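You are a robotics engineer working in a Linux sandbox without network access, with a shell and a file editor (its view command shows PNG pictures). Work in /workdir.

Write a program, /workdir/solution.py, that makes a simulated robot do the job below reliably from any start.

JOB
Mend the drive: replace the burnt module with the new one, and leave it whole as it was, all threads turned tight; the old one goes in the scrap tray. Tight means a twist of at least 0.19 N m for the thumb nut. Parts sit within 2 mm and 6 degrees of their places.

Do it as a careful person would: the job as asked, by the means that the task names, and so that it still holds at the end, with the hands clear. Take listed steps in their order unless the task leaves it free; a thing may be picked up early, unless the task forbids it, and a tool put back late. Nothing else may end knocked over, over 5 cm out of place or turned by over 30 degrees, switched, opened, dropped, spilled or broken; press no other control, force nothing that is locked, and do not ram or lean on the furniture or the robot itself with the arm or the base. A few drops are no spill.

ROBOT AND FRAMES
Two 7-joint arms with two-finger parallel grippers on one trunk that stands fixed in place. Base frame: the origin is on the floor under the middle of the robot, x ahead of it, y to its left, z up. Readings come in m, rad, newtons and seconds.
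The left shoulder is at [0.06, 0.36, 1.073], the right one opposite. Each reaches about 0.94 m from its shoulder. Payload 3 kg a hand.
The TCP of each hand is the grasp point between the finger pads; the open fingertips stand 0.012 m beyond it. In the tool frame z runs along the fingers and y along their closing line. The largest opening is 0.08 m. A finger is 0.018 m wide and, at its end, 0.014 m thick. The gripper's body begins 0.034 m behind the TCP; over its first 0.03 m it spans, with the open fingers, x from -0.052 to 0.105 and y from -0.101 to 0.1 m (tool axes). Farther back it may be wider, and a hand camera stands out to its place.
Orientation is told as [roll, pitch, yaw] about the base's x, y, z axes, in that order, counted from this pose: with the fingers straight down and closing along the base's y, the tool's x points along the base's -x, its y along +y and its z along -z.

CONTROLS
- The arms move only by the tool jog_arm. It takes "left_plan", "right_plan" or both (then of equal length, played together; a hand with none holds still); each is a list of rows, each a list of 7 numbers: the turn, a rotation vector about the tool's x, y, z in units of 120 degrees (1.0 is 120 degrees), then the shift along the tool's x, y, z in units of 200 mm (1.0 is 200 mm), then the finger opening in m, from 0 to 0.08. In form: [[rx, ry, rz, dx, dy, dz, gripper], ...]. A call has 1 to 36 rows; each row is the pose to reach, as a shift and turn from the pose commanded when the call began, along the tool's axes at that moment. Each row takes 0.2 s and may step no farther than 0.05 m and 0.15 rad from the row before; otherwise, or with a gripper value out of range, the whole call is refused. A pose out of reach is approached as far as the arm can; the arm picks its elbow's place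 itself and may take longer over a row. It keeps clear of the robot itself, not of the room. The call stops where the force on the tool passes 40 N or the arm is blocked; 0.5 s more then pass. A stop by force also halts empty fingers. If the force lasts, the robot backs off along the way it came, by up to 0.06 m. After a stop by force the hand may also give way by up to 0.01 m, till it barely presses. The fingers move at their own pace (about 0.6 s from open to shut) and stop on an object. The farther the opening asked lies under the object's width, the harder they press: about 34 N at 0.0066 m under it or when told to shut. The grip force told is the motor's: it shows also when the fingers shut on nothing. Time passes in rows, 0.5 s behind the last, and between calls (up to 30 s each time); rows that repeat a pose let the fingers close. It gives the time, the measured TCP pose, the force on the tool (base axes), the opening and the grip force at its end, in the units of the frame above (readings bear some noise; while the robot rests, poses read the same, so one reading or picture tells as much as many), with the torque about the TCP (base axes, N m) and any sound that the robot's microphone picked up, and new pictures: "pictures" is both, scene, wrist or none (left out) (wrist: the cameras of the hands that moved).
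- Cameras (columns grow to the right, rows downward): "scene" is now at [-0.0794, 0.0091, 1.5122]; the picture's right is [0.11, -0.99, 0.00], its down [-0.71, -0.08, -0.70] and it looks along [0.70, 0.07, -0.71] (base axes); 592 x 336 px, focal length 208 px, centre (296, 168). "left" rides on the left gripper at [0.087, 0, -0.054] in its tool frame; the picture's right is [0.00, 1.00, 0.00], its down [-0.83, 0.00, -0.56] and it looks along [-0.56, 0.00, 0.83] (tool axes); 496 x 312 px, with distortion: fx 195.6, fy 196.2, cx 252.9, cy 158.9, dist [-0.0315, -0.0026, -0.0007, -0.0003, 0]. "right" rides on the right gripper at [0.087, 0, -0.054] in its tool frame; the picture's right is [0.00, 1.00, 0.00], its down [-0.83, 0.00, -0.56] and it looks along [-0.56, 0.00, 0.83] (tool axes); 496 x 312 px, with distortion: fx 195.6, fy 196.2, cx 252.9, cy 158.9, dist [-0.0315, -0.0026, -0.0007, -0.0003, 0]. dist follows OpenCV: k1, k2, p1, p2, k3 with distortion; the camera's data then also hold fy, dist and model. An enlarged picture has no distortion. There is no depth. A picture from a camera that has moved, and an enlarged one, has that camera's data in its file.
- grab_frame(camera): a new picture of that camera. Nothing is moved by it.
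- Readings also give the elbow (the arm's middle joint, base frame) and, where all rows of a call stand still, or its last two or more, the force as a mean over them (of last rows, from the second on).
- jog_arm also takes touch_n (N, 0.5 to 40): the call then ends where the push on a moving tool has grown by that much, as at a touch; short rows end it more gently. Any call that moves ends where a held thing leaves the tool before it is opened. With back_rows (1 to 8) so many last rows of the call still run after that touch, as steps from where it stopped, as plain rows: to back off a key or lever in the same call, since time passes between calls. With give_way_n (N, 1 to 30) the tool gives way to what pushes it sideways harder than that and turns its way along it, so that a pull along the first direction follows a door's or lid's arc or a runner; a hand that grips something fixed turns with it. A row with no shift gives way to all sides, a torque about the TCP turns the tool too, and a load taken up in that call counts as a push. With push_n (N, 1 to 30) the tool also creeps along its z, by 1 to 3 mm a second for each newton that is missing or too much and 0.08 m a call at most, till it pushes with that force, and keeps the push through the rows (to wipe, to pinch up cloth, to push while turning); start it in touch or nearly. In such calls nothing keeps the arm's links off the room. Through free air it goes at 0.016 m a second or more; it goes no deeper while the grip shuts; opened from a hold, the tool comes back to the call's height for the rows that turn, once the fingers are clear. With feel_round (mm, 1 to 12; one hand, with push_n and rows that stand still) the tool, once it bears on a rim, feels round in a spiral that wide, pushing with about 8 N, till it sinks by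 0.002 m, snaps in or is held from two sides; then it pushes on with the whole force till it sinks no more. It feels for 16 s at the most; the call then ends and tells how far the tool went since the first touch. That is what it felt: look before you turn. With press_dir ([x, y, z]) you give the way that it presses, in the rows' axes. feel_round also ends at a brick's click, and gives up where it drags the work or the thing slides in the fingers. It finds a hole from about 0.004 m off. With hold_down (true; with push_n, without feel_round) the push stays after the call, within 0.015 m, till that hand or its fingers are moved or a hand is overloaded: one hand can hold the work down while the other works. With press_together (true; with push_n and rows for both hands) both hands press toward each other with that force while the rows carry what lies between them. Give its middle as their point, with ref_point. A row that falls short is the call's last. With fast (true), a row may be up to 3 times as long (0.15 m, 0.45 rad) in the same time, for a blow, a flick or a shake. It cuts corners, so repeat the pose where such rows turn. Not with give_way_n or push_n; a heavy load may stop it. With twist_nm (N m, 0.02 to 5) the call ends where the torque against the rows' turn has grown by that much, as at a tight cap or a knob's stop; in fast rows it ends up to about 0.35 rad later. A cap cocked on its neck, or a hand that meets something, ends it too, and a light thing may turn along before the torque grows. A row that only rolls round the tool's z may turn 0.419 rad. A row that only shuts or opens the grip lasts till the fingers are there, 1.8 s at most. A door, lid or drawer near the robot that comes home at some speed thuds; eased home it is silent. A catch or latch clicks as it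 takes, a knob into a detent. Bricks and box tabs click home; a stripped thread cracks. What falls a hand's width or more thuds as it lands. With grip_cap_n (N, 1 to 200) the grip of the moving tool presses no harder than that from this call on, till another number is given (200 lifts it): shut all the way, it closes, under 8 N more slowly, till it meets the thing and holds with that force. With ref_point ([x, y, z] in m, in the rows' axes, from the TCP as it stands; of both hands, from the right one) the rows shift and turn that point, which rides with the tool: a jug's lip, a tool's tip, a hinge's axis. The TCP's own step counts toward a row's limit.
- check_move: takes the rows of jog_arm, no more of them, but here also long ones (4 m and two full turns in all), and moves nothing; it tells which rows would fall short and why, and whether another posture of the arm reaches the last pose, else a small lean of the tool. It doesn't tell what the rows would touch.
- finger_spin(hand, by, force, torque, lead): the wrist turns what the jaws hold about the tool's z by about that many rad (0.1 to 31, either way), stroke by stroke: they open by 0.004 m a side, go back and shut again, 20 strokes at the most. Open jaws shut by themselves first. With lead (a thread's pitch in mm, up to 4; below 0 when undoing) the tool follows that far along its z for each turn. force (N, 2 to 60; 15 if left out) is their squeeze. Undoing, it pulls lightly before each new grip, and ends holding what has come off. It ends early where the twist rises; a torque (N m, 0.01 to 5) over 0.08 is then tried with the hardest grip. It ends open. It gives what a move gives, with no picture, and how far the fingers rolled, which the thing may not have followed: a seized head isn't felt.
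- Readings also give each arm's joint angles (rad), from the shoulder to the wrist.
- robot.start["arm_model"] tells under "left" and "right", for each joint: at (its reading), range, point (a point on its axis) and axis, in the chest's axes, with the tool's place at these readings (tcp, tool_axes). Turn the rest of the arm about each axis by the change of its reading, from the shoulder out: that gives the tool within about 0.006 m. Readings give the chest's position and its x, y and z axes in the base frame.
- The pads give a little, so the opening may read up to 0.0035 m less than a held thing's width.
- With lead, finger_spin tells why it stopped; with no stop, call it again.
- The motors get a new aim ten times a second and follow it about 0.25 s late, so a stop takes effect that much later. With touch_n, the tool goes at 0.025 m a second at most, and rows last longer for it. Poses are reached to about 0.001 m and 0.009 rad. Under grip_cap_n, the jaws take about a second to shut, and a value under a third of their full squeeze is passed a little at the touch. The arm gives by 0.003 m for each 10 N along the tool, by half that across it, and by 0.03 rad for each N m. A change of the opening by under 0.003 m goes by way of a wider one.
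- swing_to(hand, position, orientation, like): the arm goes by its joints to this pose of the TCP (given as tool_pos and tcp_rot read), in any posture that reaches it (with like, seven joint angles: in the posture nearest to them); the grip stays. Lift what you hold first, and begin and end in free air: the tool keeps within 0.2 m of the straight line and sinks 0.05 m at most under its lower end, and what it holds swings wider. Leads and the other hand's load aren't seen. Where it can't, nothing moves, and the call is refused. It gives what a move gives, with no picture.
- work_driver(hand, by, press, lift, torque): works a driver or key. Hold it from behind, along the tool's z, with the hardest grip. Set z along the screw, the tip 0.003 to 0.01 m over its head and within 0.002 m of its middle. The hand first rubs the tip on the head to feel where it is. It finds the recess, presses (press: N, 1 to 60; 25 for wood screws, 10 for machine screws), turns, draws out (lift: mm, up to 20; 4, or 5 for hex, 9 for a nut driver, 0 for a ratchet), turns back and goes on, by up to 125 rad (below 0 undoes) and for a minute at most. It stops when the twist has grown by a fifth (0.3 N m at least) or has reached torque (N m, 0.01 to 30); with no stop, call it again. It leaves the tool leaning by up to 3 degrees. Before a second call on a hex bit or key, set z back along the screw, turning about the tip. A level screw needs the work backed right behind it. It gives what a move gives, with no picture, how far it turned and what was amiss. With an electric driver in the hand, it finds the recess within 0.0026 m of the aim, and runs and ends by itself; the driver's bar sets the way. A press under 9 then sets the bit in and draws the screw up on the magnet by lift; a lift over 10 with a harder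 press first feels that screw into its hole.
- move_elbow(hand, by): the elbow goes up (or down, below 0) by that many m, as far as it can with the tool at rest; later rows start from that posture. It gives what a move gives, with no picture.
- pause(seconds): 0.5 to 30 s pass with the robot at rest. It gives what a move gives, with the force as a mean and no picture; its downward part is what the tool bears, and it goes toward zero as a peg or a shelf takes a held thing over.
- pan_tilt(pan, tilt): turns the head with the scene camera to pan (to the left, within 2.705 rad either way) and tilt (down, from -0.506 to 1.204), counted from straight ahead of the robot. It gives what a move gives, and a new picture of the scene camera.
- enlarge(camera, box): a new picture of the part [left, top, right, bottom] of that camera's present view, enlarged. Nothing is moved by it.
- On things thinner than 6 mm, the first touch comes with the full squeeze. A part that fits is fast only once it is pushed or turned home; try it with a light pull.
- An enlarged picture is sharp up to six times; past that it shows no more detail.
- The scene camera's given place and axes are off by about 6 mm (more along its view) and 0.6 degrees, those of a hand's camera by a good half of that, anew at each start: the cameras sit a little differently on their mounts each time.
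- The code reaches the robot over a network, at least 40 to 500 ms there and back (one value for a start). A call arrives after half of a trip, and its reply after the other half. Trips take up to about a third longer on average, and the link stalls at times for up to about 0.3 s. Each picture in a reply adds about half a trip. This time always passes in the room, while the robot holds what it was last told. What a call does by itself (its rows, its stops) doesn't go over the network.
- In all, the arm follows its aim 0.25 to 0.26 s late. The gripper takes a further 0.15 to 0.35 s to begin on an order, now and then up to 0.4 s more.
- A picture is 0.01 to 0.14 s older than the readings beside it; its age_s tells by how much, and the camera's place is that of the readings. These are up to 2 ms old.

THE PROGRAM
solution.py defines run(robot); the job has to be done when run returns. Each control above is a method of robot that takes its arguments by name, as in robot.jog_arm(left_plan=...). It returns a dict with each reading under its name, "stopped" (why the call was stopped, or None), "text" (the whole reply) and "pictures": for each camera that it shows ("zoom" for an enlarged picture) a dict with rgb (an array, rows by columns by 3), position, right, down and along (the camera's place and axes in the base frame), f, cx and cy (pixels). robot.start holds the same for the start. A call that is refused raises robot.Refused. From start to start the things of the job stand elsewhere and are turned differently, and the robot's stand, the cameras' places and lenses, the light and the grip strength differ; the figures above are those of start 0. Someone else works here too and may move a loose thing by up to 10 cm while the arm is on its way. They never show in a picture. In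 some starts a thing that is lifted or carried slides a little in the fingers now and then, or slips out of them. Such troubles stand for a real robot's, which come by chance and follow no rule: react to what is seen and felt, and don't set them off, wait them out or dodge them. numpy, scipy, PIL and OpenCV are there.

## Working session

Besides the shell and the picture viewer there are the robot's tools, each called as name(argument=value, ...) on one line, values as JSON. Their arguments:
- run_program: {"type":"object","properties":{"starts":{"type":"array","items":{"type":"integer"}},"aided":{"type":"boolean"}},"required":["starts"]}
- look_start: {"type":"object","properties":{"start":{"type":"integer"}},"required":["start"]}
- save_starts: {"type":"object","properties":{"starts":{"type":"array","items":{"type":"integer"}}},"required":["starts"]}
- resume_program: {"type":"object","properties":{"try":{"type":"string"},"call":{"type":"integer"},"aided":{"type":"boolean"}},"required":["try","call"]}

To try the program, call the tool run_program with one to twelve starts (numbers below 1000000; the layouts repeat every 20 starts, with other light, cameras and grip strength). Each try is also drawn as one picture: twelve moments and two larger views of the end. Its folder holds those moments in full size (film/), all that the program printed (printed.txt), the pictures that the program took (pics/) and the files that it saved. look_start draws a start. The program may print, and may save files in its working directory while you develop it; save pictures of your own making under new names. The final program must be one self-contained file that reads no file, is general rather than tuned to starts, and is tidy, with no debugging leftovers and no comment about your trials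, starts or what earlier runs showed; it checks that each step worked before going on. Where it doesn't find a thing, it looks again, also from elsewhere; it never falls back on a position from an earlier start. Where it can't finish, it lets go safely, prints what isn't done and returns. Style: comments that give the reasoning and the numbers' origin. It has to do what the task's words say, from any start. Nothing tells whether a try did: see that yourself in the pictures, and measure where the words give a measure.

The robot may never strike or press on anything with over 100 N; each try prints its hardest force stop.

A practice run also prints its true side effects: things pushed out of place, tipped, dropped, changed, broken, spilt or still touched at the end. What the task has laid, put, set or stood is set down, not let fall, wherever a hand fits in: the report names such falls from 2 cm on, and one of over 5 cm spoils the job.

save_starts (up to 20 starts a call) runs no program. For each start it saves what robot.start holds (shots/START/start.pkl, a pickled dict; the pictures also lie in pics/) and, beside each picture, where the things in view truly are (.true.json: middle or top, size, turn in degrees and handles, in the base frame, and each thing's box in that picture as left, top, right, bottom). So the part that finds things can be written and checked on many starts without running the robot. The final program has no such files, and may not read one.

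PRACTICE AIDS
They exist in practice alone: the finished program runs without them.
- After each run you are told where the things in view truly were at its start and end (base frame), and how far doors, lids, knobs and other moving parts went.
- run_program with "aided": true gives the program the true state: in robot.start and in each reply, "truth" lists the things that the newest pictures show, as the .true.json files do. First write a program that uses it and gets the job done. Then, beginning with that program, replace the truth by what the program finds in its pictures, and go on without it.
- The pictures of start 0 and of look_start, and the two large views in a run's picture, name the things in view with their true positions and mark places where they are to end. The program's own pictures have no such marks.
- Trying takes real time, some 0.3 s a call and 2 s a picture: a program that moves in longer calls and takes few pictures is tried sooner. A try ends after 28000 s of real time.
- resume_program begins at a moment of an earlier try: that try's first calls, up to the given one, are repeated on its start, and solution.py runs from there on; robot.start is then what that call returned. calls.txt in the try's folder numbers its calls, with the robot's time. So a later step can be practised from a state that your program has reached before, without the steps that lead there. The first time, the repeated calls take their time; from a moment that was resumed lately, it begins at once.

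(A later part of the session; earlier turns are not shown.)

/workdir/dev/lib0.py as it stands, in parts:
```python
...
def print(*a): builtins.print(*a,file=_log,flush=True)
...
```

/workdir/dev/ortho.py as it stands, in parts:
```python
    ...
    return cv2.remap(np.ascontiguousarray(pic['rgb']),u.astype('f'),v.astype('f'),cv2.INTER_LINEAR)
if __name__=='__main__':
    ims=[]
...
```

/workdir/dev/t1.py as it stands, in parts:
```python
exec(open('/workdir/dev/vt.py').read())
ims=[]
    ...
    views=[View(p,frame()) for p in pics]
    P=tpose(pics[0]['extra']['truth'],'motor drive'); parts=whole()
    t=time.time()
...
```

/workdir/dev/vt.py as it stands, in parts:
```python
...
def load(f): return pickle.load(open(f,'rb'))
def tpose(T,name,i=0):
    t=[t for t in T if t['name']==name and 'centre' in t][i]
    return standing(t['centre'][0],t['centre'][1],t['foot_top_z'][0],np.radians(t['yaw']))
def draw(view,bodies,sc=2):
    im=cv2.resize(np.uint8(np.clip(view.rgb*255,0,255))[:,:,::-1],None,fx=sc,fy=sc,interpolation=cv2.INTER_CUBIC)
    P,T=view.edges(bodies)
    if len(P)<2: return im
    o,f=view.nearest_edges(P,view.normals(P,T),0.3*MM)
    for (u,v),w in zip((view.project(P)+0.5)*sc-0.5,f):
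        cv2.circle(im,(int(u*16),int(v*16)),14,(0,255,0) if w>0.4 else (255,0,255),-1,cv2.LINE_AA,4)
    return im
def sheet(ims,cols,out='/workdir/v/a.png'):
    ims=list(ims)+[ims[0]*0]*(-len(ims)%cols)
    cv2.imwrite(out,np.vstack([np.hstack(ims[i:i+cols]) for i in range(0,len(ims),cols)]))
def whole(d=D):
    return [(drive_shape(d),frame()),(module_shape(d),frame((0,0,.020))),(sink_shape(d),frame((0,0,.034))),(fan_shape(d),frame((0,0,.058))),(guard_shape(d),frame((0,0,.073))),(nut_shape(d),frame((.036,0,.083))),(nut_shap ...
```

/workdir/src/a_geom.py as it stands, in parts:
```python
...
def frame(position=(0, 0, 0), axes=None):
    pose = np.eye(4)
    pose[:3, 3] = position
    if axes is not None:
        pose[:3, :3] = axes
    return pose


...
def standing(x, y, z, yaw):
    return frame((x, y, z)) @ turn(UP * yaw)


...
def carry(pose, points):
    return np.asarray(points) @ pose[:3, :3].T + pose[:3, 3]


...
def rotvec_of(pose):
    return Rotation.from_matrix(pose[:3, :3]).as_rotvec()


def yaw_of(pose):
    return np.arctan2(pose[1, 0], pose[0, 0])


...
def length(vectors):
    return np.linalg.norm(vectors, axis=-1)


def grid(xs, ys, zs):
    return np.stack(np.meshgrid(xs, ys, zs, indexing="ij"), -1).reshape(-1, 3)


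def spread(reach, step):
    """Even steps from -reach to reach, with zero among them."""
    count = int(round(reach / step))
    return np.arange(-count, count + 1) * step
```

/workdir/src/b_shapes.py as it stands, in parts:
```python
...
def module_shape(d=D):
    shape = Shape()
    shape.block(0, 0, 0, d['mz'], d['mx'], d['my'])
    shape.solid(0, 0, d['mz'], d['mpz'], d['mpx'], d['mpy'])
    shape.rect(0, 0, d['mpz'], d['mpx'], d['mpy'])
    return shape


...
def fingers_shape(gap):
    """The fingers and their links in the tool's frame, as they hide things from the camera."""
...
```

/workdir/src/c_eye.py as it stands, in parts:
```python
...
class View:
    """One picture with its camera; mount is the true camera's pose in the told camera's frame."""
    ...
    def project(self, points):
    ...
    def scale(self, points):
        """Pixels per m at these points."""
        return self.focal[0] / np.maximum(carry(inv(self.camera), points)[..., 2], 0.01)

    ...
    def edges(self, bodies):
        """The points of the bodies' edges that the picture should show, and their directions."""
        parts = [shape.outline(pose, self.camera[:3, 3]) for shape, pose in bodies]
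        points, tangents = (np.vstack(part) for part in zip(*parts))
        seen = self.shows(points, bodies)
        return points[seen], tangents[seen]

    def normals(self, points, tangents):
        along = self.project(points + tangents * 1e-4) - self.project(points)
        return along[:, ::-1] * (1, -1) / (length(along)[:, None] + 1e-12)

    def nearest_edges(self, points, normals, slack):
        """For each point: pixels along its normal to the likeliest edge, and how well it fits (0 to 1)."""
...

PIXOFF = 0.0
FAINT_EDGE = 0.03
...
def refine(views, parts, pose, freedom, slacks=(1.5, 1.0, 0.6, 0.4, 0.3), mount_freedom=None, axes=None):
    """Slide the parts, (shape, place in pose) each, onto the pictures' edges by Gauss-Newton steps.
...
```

View /workdir/v/a.png

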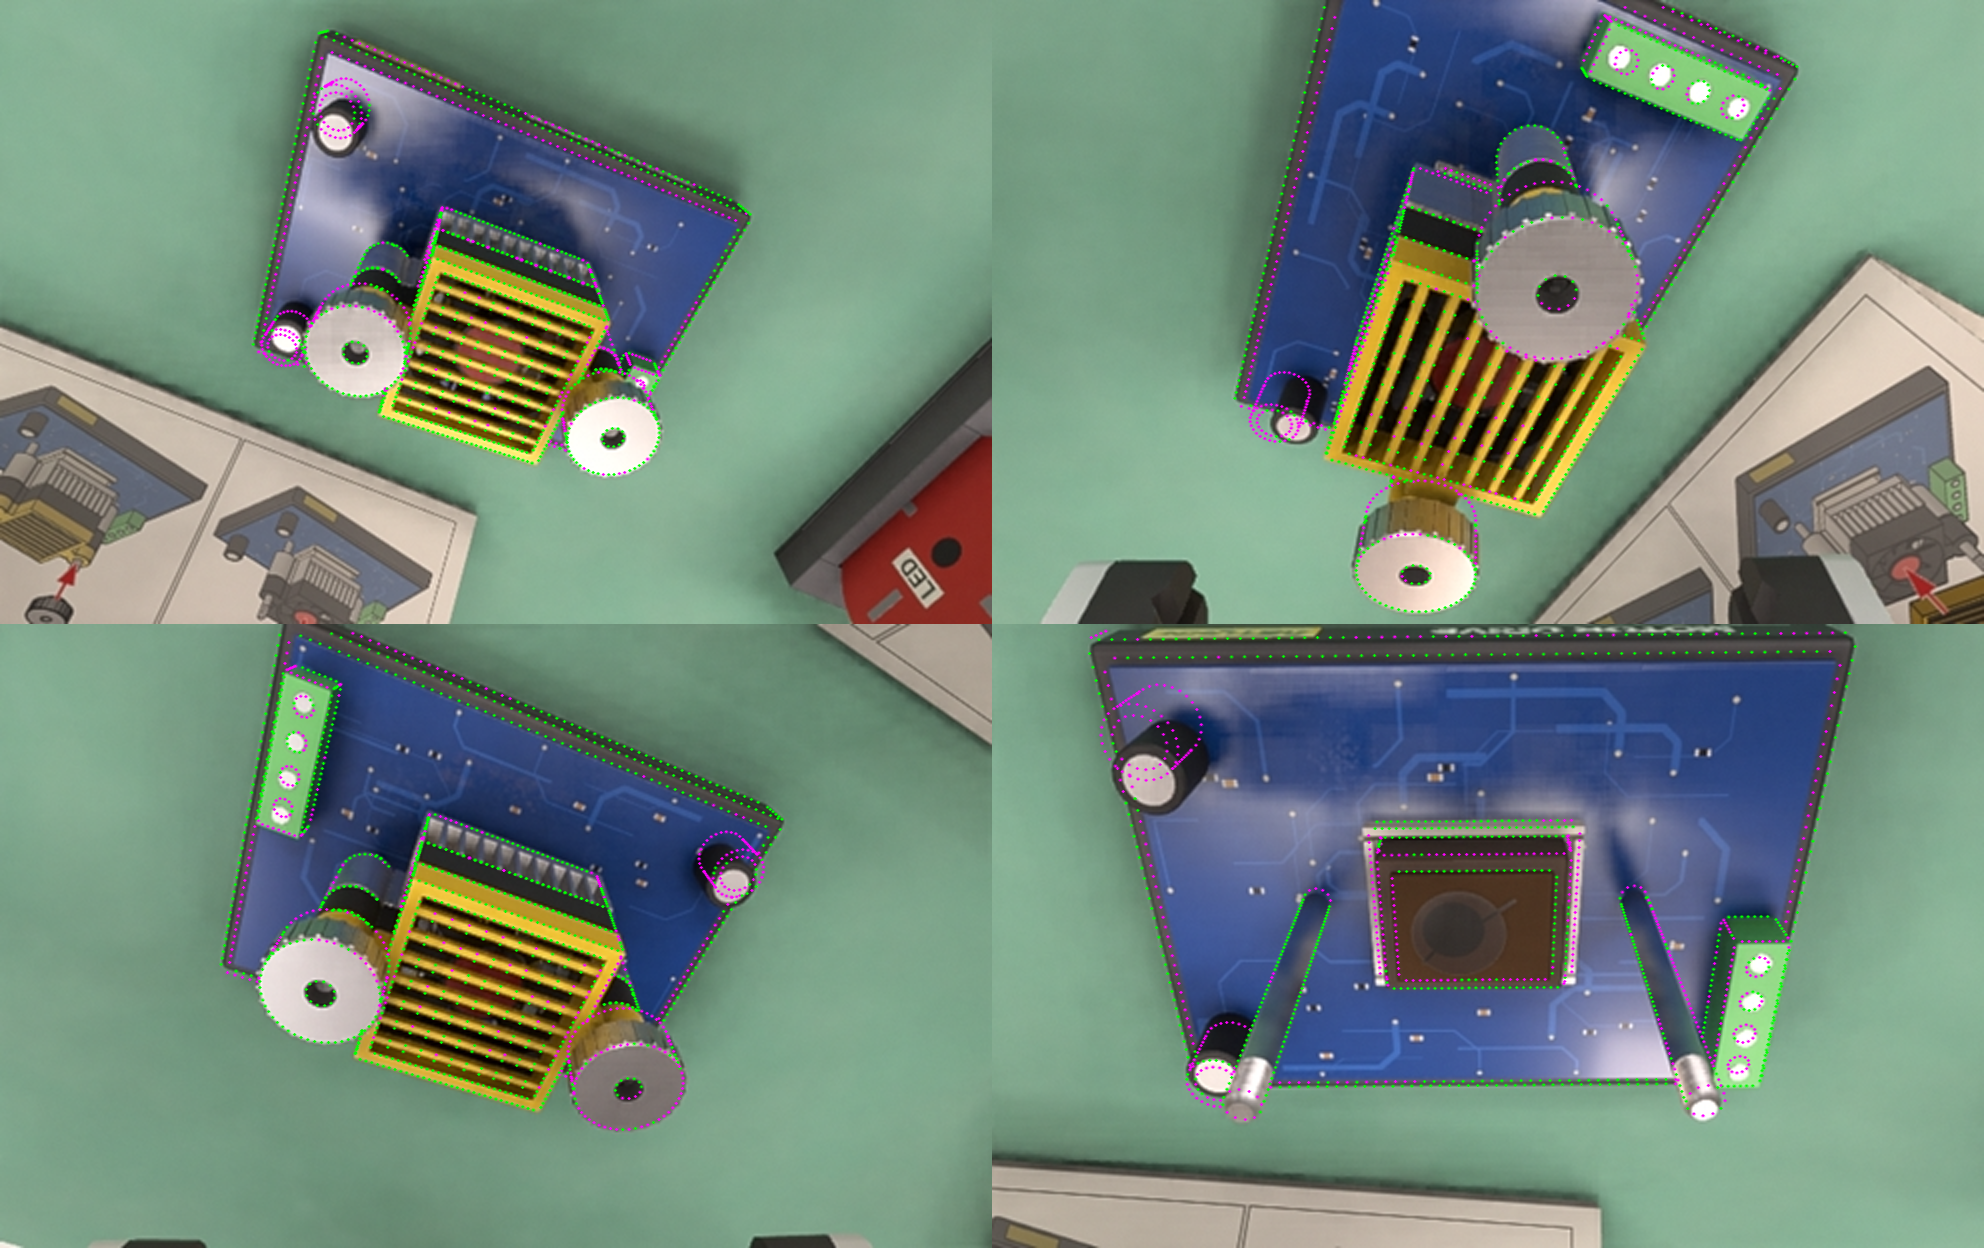

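```bash
cd /workdir; cat > dev/t2.py <<'E'
exec(open('/workdir/dev/vt.py').read())
import json,os
d=dict(D); d.update(capx=60,capy=36,capz=38,px=140,py=100,dotp=10,dotd=4.4,nutlow=3,tx=-62.5,ty=24)
if os.path.exists('dev/dims.json'): d.update(json.load(open('dev/dims.json')))
SH=dict(drive=drive_shape,module=module_shape,sink=sink_shape,fan=fan_shape,guard=guard_shape,nut=nut_shape)
NAMES=['drive','module','sink','fan','guard','nut','nut']
sets=[]
def calib():
    sets.clear(); parts=whole(d); mounts={}
    for s in (0,2,3,4,5,6,8,9,14,15,17,19):
        pics=[load(f'runs/006_start{s}/{n}.pkl') for n in ('cal0','cal1','cal2','sur_l')]
        views=[View(p,frame()) for p in pics]
        P=tpose(pics[0]['extra']['truth'],'motor drive')
        Q,sc=refine(views[:3],parts,P,[0,0,.02,.002,.002,0],(4,3,2,1.5),[.006]*3+[.004]*3)
        views[3].mount=views[0].mount
        Q,sc=refine(views,parts,Q,[0,0,.02,.002,.002,0],(2,1.5,1,.6,.4,.3),[.006]*3+[.004]*3)
        print(s,'%.2f'%sc,np.round((Q-P)[:2,3]*1e3,1),'%.2f'%np.degrees(yaw_of(Q)-yaw_of(P)),np.round(views[0].mount[:3,3]*1e3,1),np.round(np.degrees(rotvec_of(views[0].mount)),2),flush=True)
        mounts[s]=views[0].mount
        if s in (0,3,5,8,9,14): 
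          for v in views[:3]: sets.append((v,Q,7))
    for s in (0,3):
        for k,n in ((0,5),(1,4),(2,3),(3,2)):
            for j in (0,1):
                p=load(f'runs/007_start{s}/p{k}_on{j}.pkl'); v=View(p,mounts[s]); P=tpose(p['extra']['truth'],'motor drive')
                Q,sc=refine([v],parts[:n],P,[0.002,0.002,.02,.002,.002,0.0005]); sets.append((v,Q,n))
    p=load('runs/016_start3/sink_before.pkl'); v=View(p,mounts[3]); P=tpose(p['extra']['truth'],'motor drive')
    Q,sc=refine([v],parts[:1],P,[0.002,0.002,.02,.002,.002,0.0005]); sets.append((v,Q,1))
    pickle.dump(mounts,open('dev/mounts.pkl','wb'))
def total(d,which,slack):
    parts=whole(d); t=0;n=0
    for v,Q,k in sets:
        idx=[i for i in range(k) if NAMES[i]==which]
        if not idx: continue
        if which in('fan','sink','module') and k!=idx[0]+1: continue
        if which=='drive' and k==7 and FAST: continue
        v.others=[(parts[i][0],Q@parts[i][1]) for i in range(k) if i not in idx]
        P,T=v.edges([(parts[i][0],Q@parts[i][1]) for i in idx]); v.others=[]
        if len(P)>2: f=v.nearest_edges(P,v.normals(P,T),slack*MM)[1]; t+=(f-0.3).sum(); n+=len(f)
    return t
G=dict(drive='capx capy capz capd capw px py pz bz bx by tx ty tdx tdy tz dotp dotd sox soy six siy soz stud studz',module='mx my mz mpx mpy mpz',sink='sx fin fint lug hole',fan='fo hub hubz',guard='gx gi bar barw',nut='nut nutz nuth nutlow')
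if __name__=='__main__':
  FAST=True
  for slack,rng,st in eval(sys.argv[1]):
    calib()
    for w,keys in G.items():
        for k in keys.split():
            vals=d[k]+spread(rng,st)*(0.2 if k in('fin','bar','dotp') else 1); sc=[total({**d,k:x},w,slack) for x in vals]
            d[k]=round(float(vals[int(np.argmax(sc))]),2); print(k,d[k],end='; ',flush=True)
    print(); json.dump(d,open('dev/dims.json','w'))
E
time python dev/t2.py "[(1.0,2,0.5),(0.5,1,0.25)]"
```

```text
0 0.58 [ 0.1 -0.3] 0.28 [ 0.1 -1.8 -1.6] [-0.24  0.43  0.45]
2 0.60 [-0.5 -0.4] 0.08 [ -2.6   1.1 -10.7] [-0.04  0.22  0.2 ]
3 0.53 [-0.1 -0. ] 0.03 [ 2.   0.  -0.3] [0.15 0.12 0.91]
4 0.51 [0.4 0.1] -0.66 [1.  0.7 1.7] [-0.45  0.06  0.19]
5 0.51 [-0.7  0.9] 0.37 [-0.5  1.   2.7] [-0.29  0.18  0.04]
6 0.55 [-0.1  0.3] 0.44 [3.6 5.8 3.3] [-0.49  0.11 -0.28]
8 0.53 [-0.4  0.3] -0.52 [ 1.3  0.3 -6.1] [-0.38 -0.02  0.62]
9 0.53 [ 0.5 -0.3] 0.25 [-0.2  0.5  3.5] [0.15 0.64 0.09]
14 0.55 [ 0.3 -0.1] 0.20 [-2.6  3.7 -3. ] [-0.2   0.04  0.24]
15 0.59 [0.3 0.7] 0.30 [-2.9  1.1  3.6] [-0.29  0.22 -0.12]
17 0.46 [-0.1  0.4] -0.10 [ 1.5 -0.9 -0.2] [-0.23  0.3  -0.34]
19 0.58 [ 0.3 -0.9] 0.53 [-0.8 -1.  -1. ] [-0.4   0.29  0.07]
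capx 60.5; capy 34.0; capz 37.5; capd 13.0; capw 12.0; px 141.5; py 101.5; pz 20.0; bz 17.0; bx 150.0; by 110.0; tx -63.0; ty 24.0; tdx 12.0; tdy 39.5; tz 32.0; dotp 10.1; dotd 4.4; sox 47.0; soy 39.0; six 43.0; siy 35.0; soz 22.0; stud 5.5; studz 94.0; mx 40.0; my 31.5; mz 12.5; mpx 34.5; mpy 26.0; mpz 13.5; sx 49.5; fin 5.0; fint 1.2; lug 16.0; hole 7.5; fo 47.0; hub 19.5; hubz 15.0; gx 50.0; gi 44.0; bar 6.0; barw 2.0; nut 25.5; nutz 15.0; nuth 7.0; nutlow 4.5; 
0 0.62 [ 0.1 -0.3] 0.41 [ 0.2 -1.8 -2.1] [-0.23  0.37  0.39]
2 0.66 [-0.5 -0.6] 0.52 [ -2.6   1.  -10.9] [-0.09  0.2  -0.17]
3 0.58 [-0.1 -0.1] 0.36 [ 2.  -0.1 -0.6] [0.09 0.08 0.62]
4 0.57 [ 0.4 -0.1] -0.30 [1.2 0.8 1.2] [-0.44 -0.01 -0.12]
5 0.56 [-0.6  0.9] 0.03 [-0.8  0.5  2.7] [-0.46  0.28  0.21]
6 0.61 [-0.1  0.2] 0.45 [3.7 6.  3. ] [-0.43  0.05 -0.27]
8 0.58 [-0.3  0.2] -0.13 [ 1.4 -0.  -6.5] [-0.48 -0.05  0.26]
9 0.59 [ 0.4 -0.4] 0.31 [-0.1  0.7  3.1] [0.22 0.57 0.04]
14 0.62 [ 0.3 -0.2] 0.35 [-2.5  3.7 -3.3] [-0.23 -0.    0.05]
15 0.65 [0.2 0.6] 0.29 [-2.8  1.3  3.2] [-0.22  0.15 -0.13]
17 0.52 [-0.1  0.4] -0.28 [ 1.3 -1.  -0.7] [-0.24  0.35 -0.17]
19 0.63 [ 0.2 -0.9] 0.44 [-0.9 -0.9 -1.1] [-0.35  0.27  0.06]
capx 60.5; capy 34.25; capz 38.5; capd 13.25; capw 13.0; px 141.5; py 101.75; pz 20.0; bz 16.75; bx 150.0; by 110.0; tx -63.0; ty 24.5; tdx 11.75; tdy 40.5; tz 32.25; dotp 10.1; dotd 4.65; sox 47.5; soy 39.75; six 43.5; siy 35.0; soz 21.0; stud 5.75; studz 93.0; mx 39.75; my 31.5; mz 12.0; mpx 34.5; mpy 26.0; mpz 13.25; sx 49.5; fin 5.05; fint 1.45; lug 16.0; hole 7.0; fo 47.0; hub 19.25; hubz 14.75; gx 50.25; gi 44.0; bar 6.0; barw 2.25; nut 25.5; nutz 15.0; nuth 6.75; nutlow 4.5; 
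real	1m13.267s
user	1m13.212s
sys	0m0.392s
```

```bash
cd /workdir; cat > dev/t3.py <<'E'
exec(open('/workdir/dev/vt.py').read())
import json
d=dict(D); d.update(json.load(open('dev/dims.json'))); d.update(capw=10,sox=45.5,soy=37.5,six=41.5,siy=33.5,soz=24)
d.update(eval(sys.argv[1]) if len(sys.argv)>1 else {})
M=load('dev/mounts.pkl'); parts=whole(d); ims=[]
for f,n,c in (('016_start3/sink_before',1,(0,0,.02)),('007_start3/p3_on0',2,(0,0,.02)),('007_start3/p3_on1',2,(0,0,.02)),('018_start3/new_over',1,(0,0.012,.02)),('007_start3/p3_on0',2,(.06,.035,.03)),('007_start3/p3_on0',2,(-.036,0,.085))):
    p=load(f'runs/{f}.pkl'); v=View(p,M[3]); P=tpose(p['extra']['truth'],'motor drive')
    Q,sc=refine([v],parts[:n],P,[0.002,0.002,.02,.002,.002,0.0005]); print(f,sc,np.round((Q-P)[:3,3]*1e3,2),np.degrees(yaw_of(Q)-yaw_of(P)))
    k=int(round(9000/v.scale(carry(Q,c))));im=draw(v,[(a,Q@b) for a,b in parts[:n]],k); u,w=(v.project(carry(Q,c))*k).astype(int)
    im=cv2.copyMakeBorder(im,400,400,400,400,0); ims.append(im[w+150:w+650,u+100:u+700])
sheet(ims,3)
E
python dev/t3.py
```

```text
016_start3/sink_before 0.6131820333373995 [ 0.73 -0.67  0.42] 0.0183515405516976
007_start3/p3_on0 0.6133602648266455 [-0.16 -0.4   0.55] 0.12243641358959205
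007_start3/p3_on1 0.5330603668263958 [-0.62 -0.85  0.12] 0.13127991663296962
018_start3/new_over 0.3737888161899425 [-1.57  1.24  0.87] -0.19158839028098743
007_start3/p3_on0 0.6133602648266455 [-0.16 -0.4   0.55] 0.12243641358959205
007_start3/p3_on0 0.6133602648266455 [-0.16 -0.4   0.55] 0.12243641358959205
```

View /workdir/v/a.png

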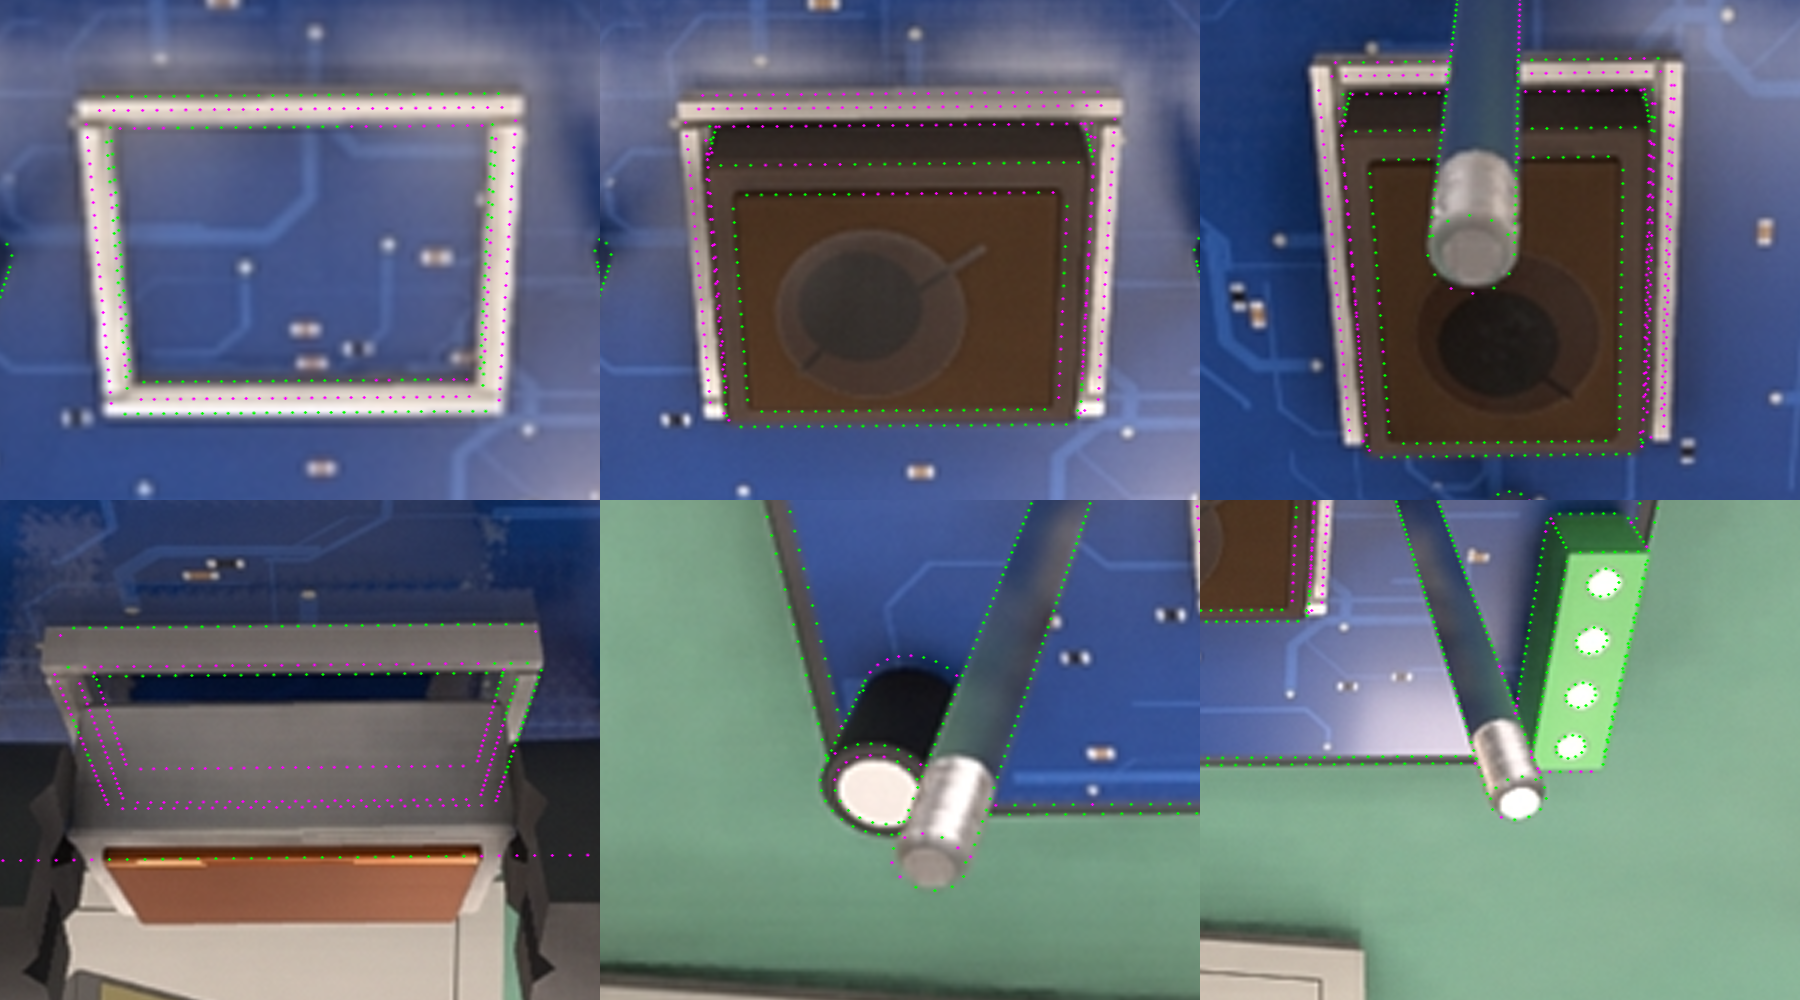

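```bash
cd /workdir; python - <<'E'
import json
d=json.load(open('dev/dims.json')); d.update(capw=10.2,sox=48,soy=40,six=43.2,siy=35.2,soz=24,capx=60,capy=34,capz=38,capd=13,px=142,py=102,bz=18); json.dump(d,open('dev/dims.json','w'))
E
python dev/t2.py "[(0.4,0.6,0.2),(0.3,0.4,0.1)]" | tail -14
cat > dev/t4.py <<'E'
exec(open('/workdir/dev/vt.py').read())
import json
d=dict(D); d.update(json.load(open('dev/dims.json'))); parts=whole(d); M=load('dev/mounts.pkl')
for mode,po in (('cam',0),('cam',-0.5),('cam',0.5),('tool',0)):
    PIXOFF=po; S=[];E=[];Y=[]
    for s in M:
        pics=[load(f'runs/006_start{s}/{n}.pkl') for n in ('cal0','cal1','cal2','sur_l')]
        views=[View(p,M[s]) for p in pics]
        if mode=='tool':
            m=[inv(frame(p['extra']['p'],p['extra']['R']))@v.told for p,v in zip(pics[:3],views)]
            for p,v in zip(pics[:3],views): v.told=frame(p['extra']['p'],p['extra']['R'])@m[0]
        P=tpose(pics[0]['extra']['truth'],'motor drive')
        Q,sc=refine(views,parts,P,[0,0,.02,.002,.002,0],(2,1.5,1,.6,.4,.3),[.006]*3+[.004]*3); S.append(sc); Y.append(np.degrees(yaw_of(Q)-yaw_of(P)))
        for v in views:
            Q2,_=refine([v],parts,Q,[0,0,.02,.002,.002,0],(.6,.4,.3)); E.append([*(Q2-Q)[:2,3]*1e3,np.degrees(yaw_of(Q2)-yaw_of(Q))])
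    print(mode,po,'score %.3f'%np.mean(S),'per-view sd',np.round(np.std(np.reshape(E,(-1,4,3)),0),2).tolist(),'yaw',np.round([np.mean(Y),np.std(Y)],2))
E
python dev/t4.py
```

```text
capx 60.6; capy 34.2; capz 38.0; capd 13.4; capw 9.8; px 142.0; py 102.0; pz 20.0; bz 17.4; bx 150.0; by 110.0; tx -63.2; ty 24.7; tdx 11.55; tdy 40.5; tz 32.25; dotp 10.14; dotd 4.65; sox 47.4; soy 39.4; six 43.4; siy 35.4; soz 23.8; stud 5.75; studz 93.0; mx 39.95; my 31.9; mz 12.0; mpx 34.5; mpy 26.6; mpz 13.05; sx 49.7; fin 5.09; fint 1.45; lug 16.0; hole 6.8; fo 47.2; hub 19.25; hubz 14.75; gx 50.45; gi 44.0; bar 6.0; barw 2.05; nut 25.5; nutz 15.0; nuth 6.35; nutlow 5.1; 
0 0.64 [ 0.1 -0.3] 0.44 [ 0.2 -1.6 -2.5] [-0.21  0.37  0.38]
2 0.68 [-0.5 -0.6] 0.52 [ -2.5   1.1 -11.6] [-0.07  0.18 -0.13]
3 0.60 [-0.1 -0.1] 0.41 [ 2.2 -0.  -1.1] [0.11 0.06 0.58]
4 0.59 [ 0.4 -0.1] -0.24 [1.3 0.8 0.7] [-0.43 -0.03 -0.16]
5 0.59 [-0.6  0.8] 0.02 [-0.7  0.7  2.1] [-0.39  0.24  0.21]
6 0.63 [-0.1  0.2] 0.57 [3.7 5.9 2.5] [-0.46  0.06 -0.37]
8 0.61 [-0.4  0.2] -0.20 [ 1.4  0.2 -7.2] [-0.43 -0.07  0.34]
9 0.61 [ 0.4 -0.4] 0.39 [-0.   0.8  2.6] [ 0.22  0.57 -0.04]
14 0.64 [ 0.3 -0.2] 0.35 [-2.4  3.9 -3.9] [-0.19 -0.02  0.07]
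15 0.66 [0.2 0.7] 0.38 [-2.8  1.4  2.8] [-0.21  0.17 -0.18]
17 0.54 [-0.2  0.3] -0.23 [ 1.4 -0.7 -1.2] [-0.19  0.31 -0.21]
19 0.65 [ 0.3 -0.9] 0.52 [-0.8 -0.9 -1.5] [-0.39  0.28 -0.01]
capx 60.7; capy 34.3; capz 37.8; capd 13.4; capw 9.7; px 141.9; py 102.0; pz 20.0; bz 17.3; bx 150.0; by 110.0; tx -63.3; ty 24.8; tdx 11.65; tdy 40.5; tz 32.25; dotp 10.12; dotd 4.65; sox 47.2; soy 39.3; six 43.2; siy 35.4; soz 23.9; stud 5.85; studz 92.9; mx 39.95; my 31.8; mz 11.8; mpx 34.7; mpy 26.6; mpz 13.05; sx 49.7; fin 5.09; fint 1.35; lug 16.0; hole 6.8; fo 47.2; hub 19.25; hubz 14.75; gx 50.45; gi 44.0; bar 6.02; barw 2.05; nut 25.8; nutz 15.0; nuth 6.45; nutlow 5.3; 
cam 0 score 0.621 per-view sd [[0.1, 0.07, 0.06], [0.1, 0.12, 0.05], [0.09, 0.07, 0.11], [0.09, 0.04, 0.2]] yaw [0.25 0.3 ]
cam -0.5 score 0.629 per-view sd [[0.1, 0.07, 0.06], [0.1, 0.12, 0.06], [0.09, 0.07, 0.11], [0.09, 0.04, 0.2]] yaw [0.1  0.31]
cam 0.5 score 0.607 per-view sd [[0.11, 0.08, 0.06], [0.11, 0.13, 0.04], [0.09, 0.08, 0.1], [0.09, 0.05, 0.19]] yaw [0.39 0.3 ]
tool 0 score 0.616 per-view sd [[0.17, 0.07, 0.08], [0.09, 0.17, 0.12], [0.08, 0.08, 0.12], [0.08, 0.04, 0.18]] yaw [0.19 0.32]
```

```bash
cd /workdir; sed -i 's/^PIXOFF = 0.0/PIXOFF = -0.5/' src/c_eye.py; python dev/t2.py "[(0.4,0.6,0.2),(0.3,0.4,0.1),(0.3,0.3,0.1)]" | tail -13
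cat > dev/t5.py <<'E'
exec(open('/workdir/dev/vt.py').read())
import json
d=dict(D); d.update(json.load(open('dev/dims.json'))); M=load('dev/mounts.pkl'); ims=[]
for f,name,sh,gap in (('018_start3/new_held','new module',module_shape,.04),('016_start3/burnt_held','burnt module',module_shape,.04),('018_start3/sink_held','drive heat sink',sink_shape,.05),('018_start3/fan_held','drive fan',fan_shape,.05),('018_start3/guard_held','finger guard',guard_shape,.05),('018_start3/nut_held','thumb nut',nut_shape,.025)):
    p=load(f'runs/{f}.pkl'); v=View(p,M[3]); tool=frame(p['extra']['p'],p['extra']['R'])
    i=int(np.argmin([length(np.array(t['centre'])-tool[:3,3]) for t in p['extra']['truth'] if t['name']==name and 'centre' in t]))
    P=tpose(p['extra']['truth'],name,i); v.others=[(fingers_shape(gap),tool)]
    if 'nut' in name: P=standing(*P[:3,3],0)
    Q,sc=refine([v],[(sh(d),frame())],P,[.01,.05,.01,.002,.001,.002],(2,1.5,1,.6,.4,.3),axes=tool)
    print(f,'%.2f'%sc,np.round((Q-P)[:3,3]*1e3,2),'in tool',np.round((inv(tool)@Q)[:3,3]*1e3,2),np.round(np.degrees(Rotation.from_matrix((inv(tool)@Q)[:3,:3]).as_euler('ZYX')),2))
    im=draw(v,[(sh(d),Q)]); F=fingers_shape(gap)
    for so in F.solids:
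        c=grid([-1,1],[-1,1],[-1,1])*so[3:6]+so[:3]; cv2.polylines(im,[cv2.convexHull(np.int32(v.project(carry(tool,c))*2))],True,(0,255,255))
    ims.append(im)
sheet(ims,2)
E
python dev/t5.py
```

```text
0 0.66 [ 0.  -0.3] 0.32 [ 0.6 -1.2 -2.3] [0.02 0.18 0.47]
2 0.69 [-0.5 -0.6] 0.35 [ -2.2   1.6 -11.3] [ 0.17 -0.02 -0.  ]
3 0.62 [-0.2 -0.2] 0.24 [ 2.5  0.4 -0.9] [ 0.34 -0.14  0.72]
4 0.60 [ 0.4 -0.1] -0.42 [1.6 1.3 1. ] [-0.2  -0.23 -0.02]
5 0.60 [-0.7  0.8] -0.14 [-0.5  1.2  2.3] [-0.15  0.06  0.35]
6 0.64 [-0.1  0.2] 0.39 [4.1 6.4 2.7] [-0.22 -0.14 -0.22]
8 0.62 [-0.4  0.2] -0.36 [ 1.8  0.7 -7. ] [-0.19 -0.27  0.49]
9 0.60 [ 0.3 -0.4] 0.23 [0.2 1.2 2.9] [0.44 0.38 0.07]
14 0.65 [ 0.3 -0.2] 0.20 [-2.   4.3 -3.7] [ 0.03 -0.23  0.2 ]
15 0.67 [0.2 0.7] 0.29 [-2.5  1.7  2.9] [-0.01 -0.03 -0.13]
17 0.56 [-0.3  0.3] -0.40 [ 1.7 -0.1 -1. ] [ 0.06  0.12 -0.08]
19 0.65 [ 0.3 -0.9] 0.38 [-0.5 -0.5 -1.3] [-0.16  0.08  0.09]
capx 61.0; capy 34.2; capz 37.1; capd 13.7; capw 9.9; px 141.9; py 102.0; pz 20.0; bz 17.3; bx 150.0; by 109.9; tx -63.3; ty 24.8; tdx 11.65; tdy 40.5; tz 32.25; dotp 10.12; dotd 4.65; sox 47.3; soy 39.3; six 43.5; siy 35.2; soz 23.8; stud 5.95; studz 92.8; mx 40.05; my 31.9; mz 11.8; mpx 34.6; mpy 26.6; mpz 12.95; sx 49.7; fin 5.07; fint 1.35; lug 16.0; hole 6.8; fo 47.1; hub 19.25; hubz 14.75; gx 50.35; gi 44.0; bar 6.02; barw 2.15; nut 25.8; nutz 15.0; nuth 6.45; nutlow 5.4; 
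018_start3/new_held 0.72 [ 0.84 -1.91  1.32] in tool [-12.9   -0.42  24.36] [-8.9980e+01  1.0000e-01  1.6206e+02]
016_start3/burnt_held 0.70 [-2.81  0.96  1.96] in tool [-7.83 -1.66 20.92] [-8.9870e+01 -6.0000e-02  1.6246e+02]
018_start3/sink_held 0.75 [-0.87  0.8   0.99] in tool [ 1.14 -0.43 19.72] [-179.82   -0.31 -179.79]
018_start3/fan_held 0.74 [ 0.34 -0.65  0.03] in tool [-0.23 -0.19 13.28] [-1.7998e+02  1.6000e-01 -1.7990e+02]
018_start3/guard_held 0.74 [ 0.02 -0.58  0.33] in tool [-1.72 -0.26 14.27] [-1.7990e+02  1.4000e-01 -1.7978e+02]
018_start3/nut_held 0.74 [-0.37 -0.98 -0.11] in tool [ 0.09 -0.25 14.31] [135.19   0.49 179.32]
```

View /workdir/v/a.png

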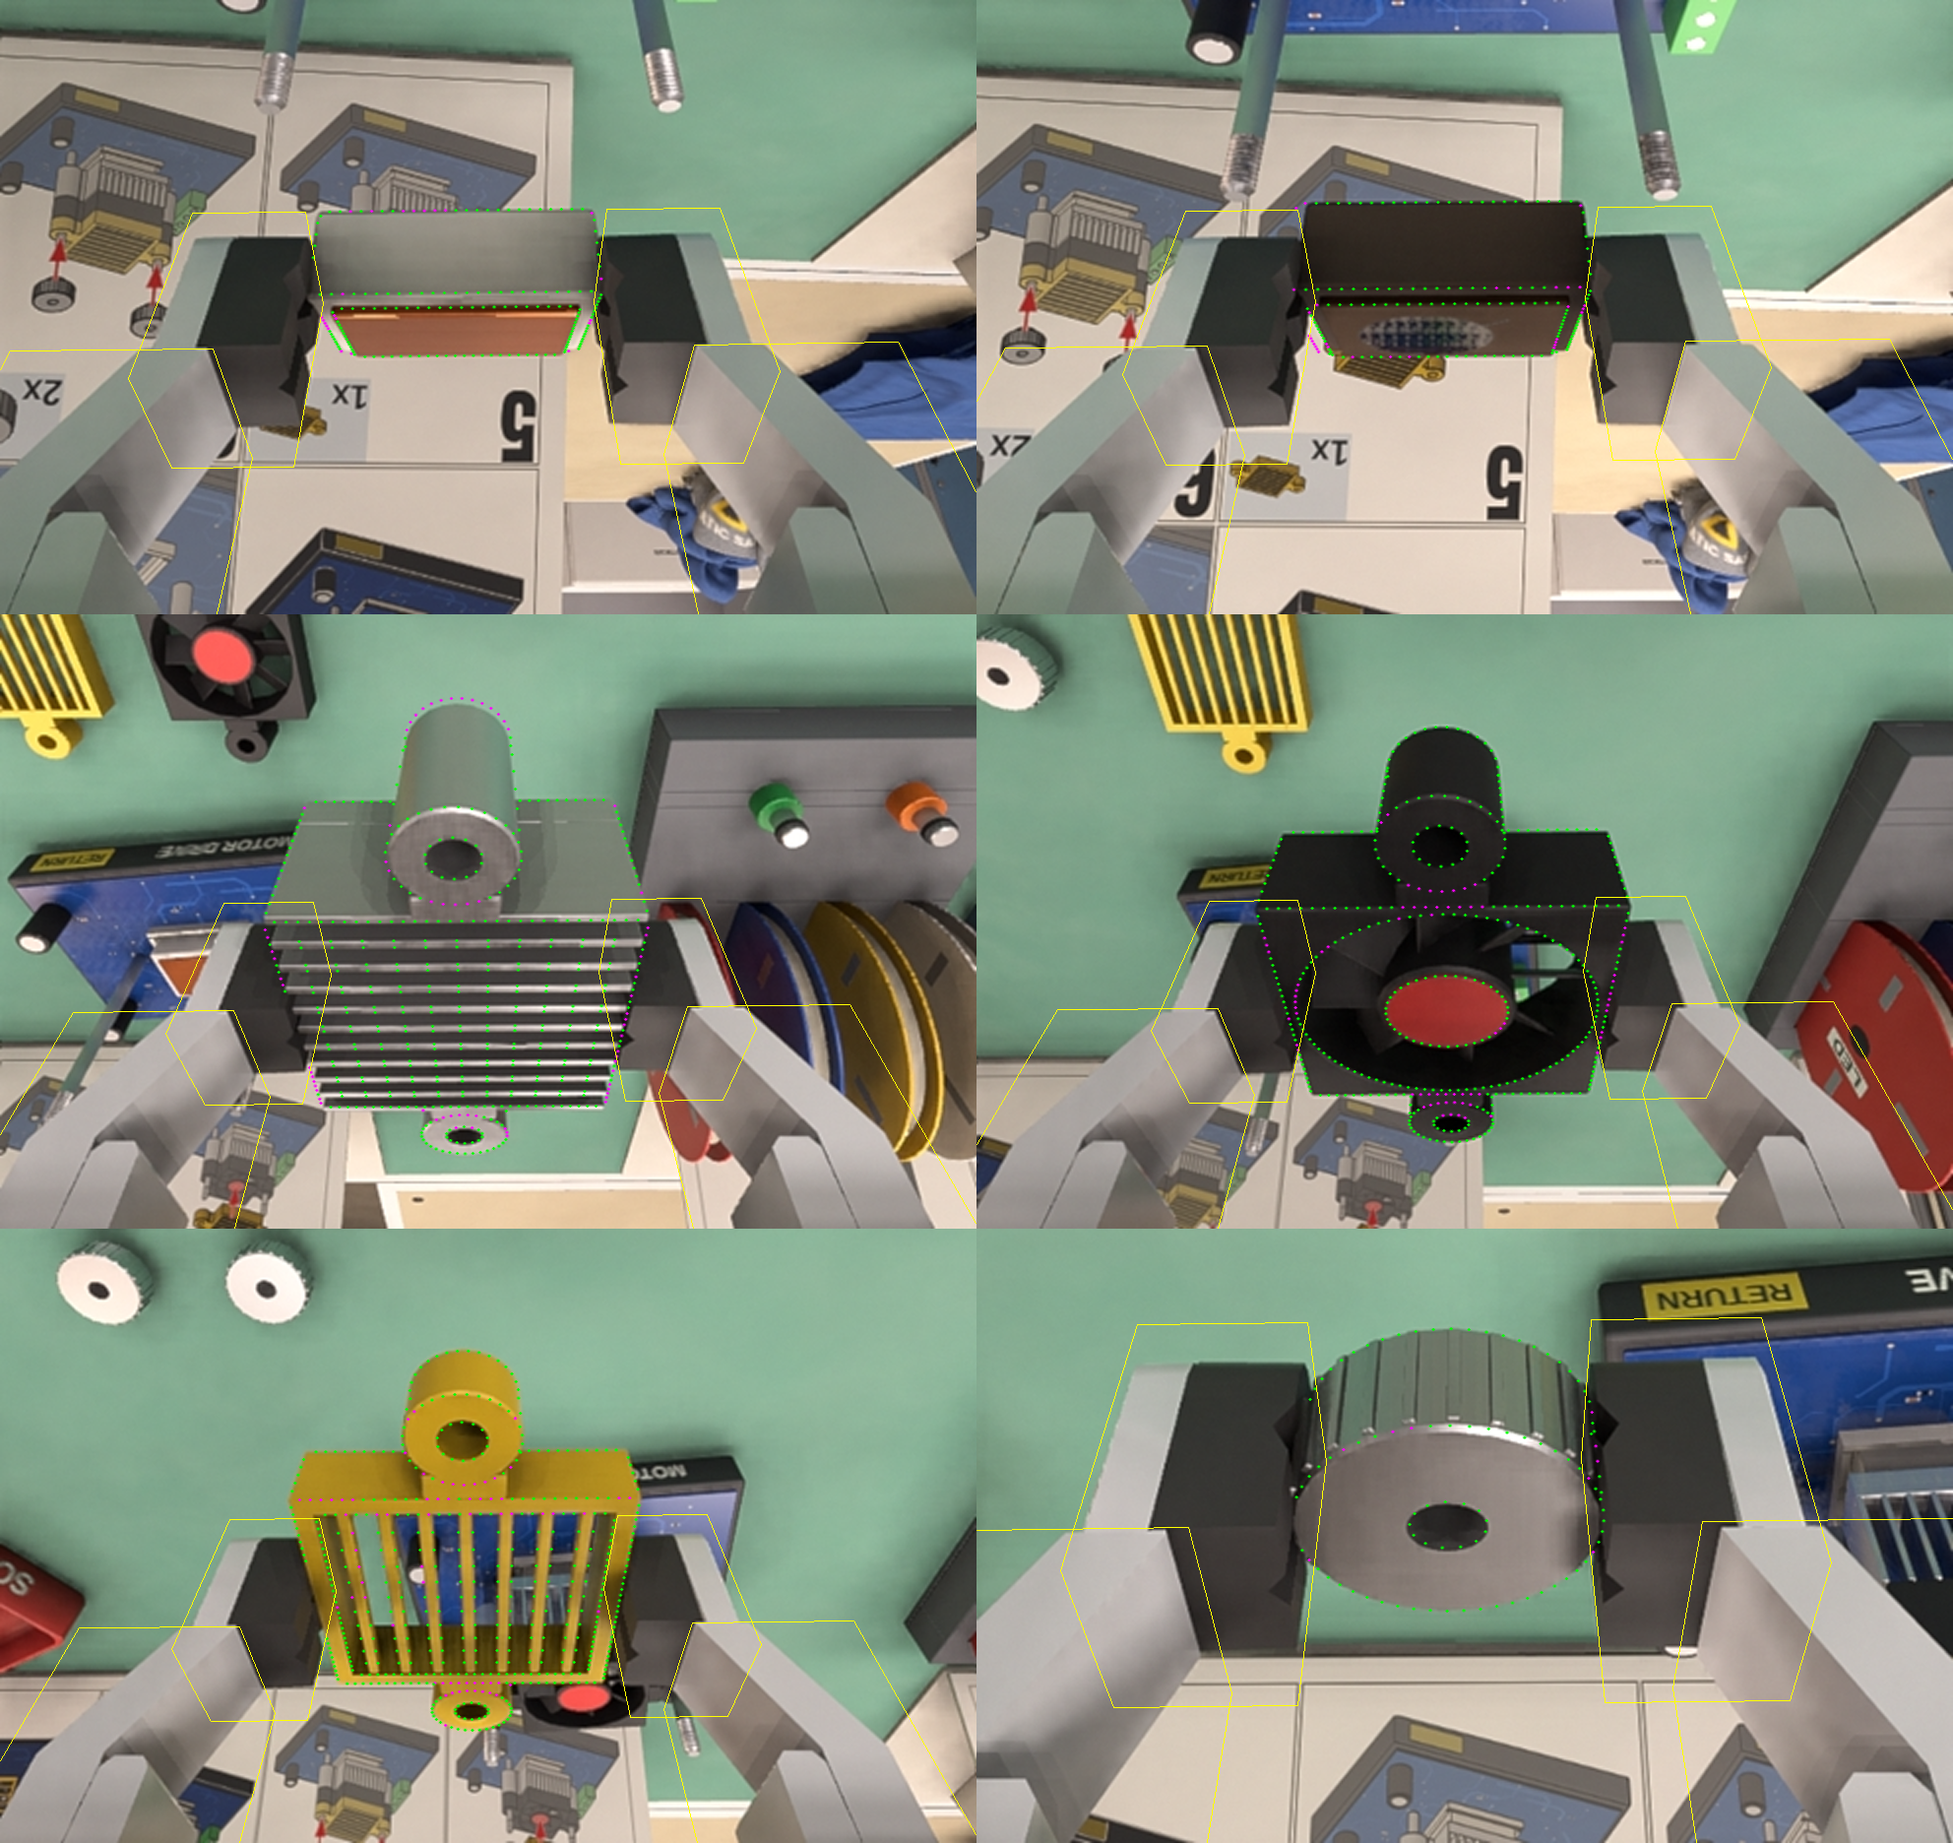

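```bash
cd /workdir; cat > dev/t6.py <<'E'
exec(open('/workdir/dev/vt.py').read())
import json
d=dict(D); d.update(json.load(open('dev/dims.json'))); d.update(eval(sys.argv[1]) if len(sys.argv)>1 else {}); M=load('dev/mounts.pkl'); ims=[]; parts=whole(d)
for s in (0,3):
  for k,n in ((0,5),(1,4),(2,3),(3,2)):
    vs=[View(load(f'runs/007_start{s}/p{k}_on{j}.pkl'),M[s]) for j in (0,1)]
    p=load(f'runs/007_start{s}/p{k}_grip.pkl'); P=tpose(p['extra']['truth'],'motor drive')
    Q,sc=refine(vs,parts[:n],P,[0.002,0.002,.02,.002,.002,0.0005])
    v=View(p,M[s]); tool=frame(p['extra']['p'],p['extra']['R']); v.others=[(fingers_shape(.05 if k<3 else .032),tool)]
    H,sc2=refine([v],[(parts[n-1][0],frame())],Q@parts[n-1][1],[.005,.05,.005,.002,.0005,.002],(1.5,1,.6,.4,.3),axes=tool)
    print(s,k,'%.2f %.2f'%(sc,sc2),'dz drive %.2f'%((Q-P)[2,3]*1e3),'hand-on in tool axes',np.round(tool[:3,:3].T@(H-Q@parts[n-1][1])[:3,3]*1e3,2),np.round(np.degrees(rotvec_of(inv(Q)@H)),2))
    if s==3: ims.append(draw(v,[(parts[n-1][0],H)]))
for f,name in (('016_start3/new_table','new module'),('018_start3/sink_before','new module')):
    p=load(f'runs/{f}.pkl'); v=View(p,M[3]); P=tpose(p['extra']['truth'],name)
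    Q,sc=refine([v],[(module_shape(d),frame())],P,[0,0,.05,.002,.002,0]); print(f,sc,np.round((Q-P)[:3,3]*1e3,2))
    k=5; im=draw(v,[(module_shape(d),Q)],k); u,w=(v.project(Q[:3,3])*k).astype(int); im=cv2.copyMakeBorder(im,500,500,500,500,0); ims.append(im[w+220:w+844,u+4:u+996])
sheet(ims,2)
E
python dev/t6.py
```

```text
0 0 0.73 0.75 dz drive -0.07 hand-on in tool axes [-0.09 -0.23  0.04] [ 0.05 -0.25  0.03]
0 1 0.69 0.73 dz drive -0.30 hand-on in tool axes [-0.49 -0.35  0.11] [-0.02 -0.29 -0.01]
0 2 0.70 0.67 dz drive -0.35 hand-on in tool axes [ 1.28 -0.43 -0.88] [-0.    0.35 -0.02]
0 3 0.71 0.41 dz drive 0.35 hand-on in tool axes [-0.01 -0.14 -2.34] [ 0.02 -5.87 -0.03]
3 0 0.70 0.74 dz drive 0.44 hand-on in tool axes [-0.17 -0.69 -0.41] [ 0.38 -0.45 -0.17]
3 1 0.68 0.70 dz drive -0.03 hand-on in tool axes [-0.28 -0.92 -0.6 ] [ 0.13 -0.67 -0.17]
3 2 0.67 0.64 dz drive -0.06 hand-on in tool axes [ 1.5  -1.34 -0.99] [ 0.35  0.11 -0.27]
3 3 0.70 0.43 dz drive 0.33 hand-on in tool axes [ 1.38 -0.18 -0.82] [0.03 1.5  0.01]
016_start3/new_table 0.8683205161022541 [ 0.31 -0.46 -0.  ]
018_start3/sink_before 0.76733676149346 [ 0.12 -0.44 -0.  ]
```

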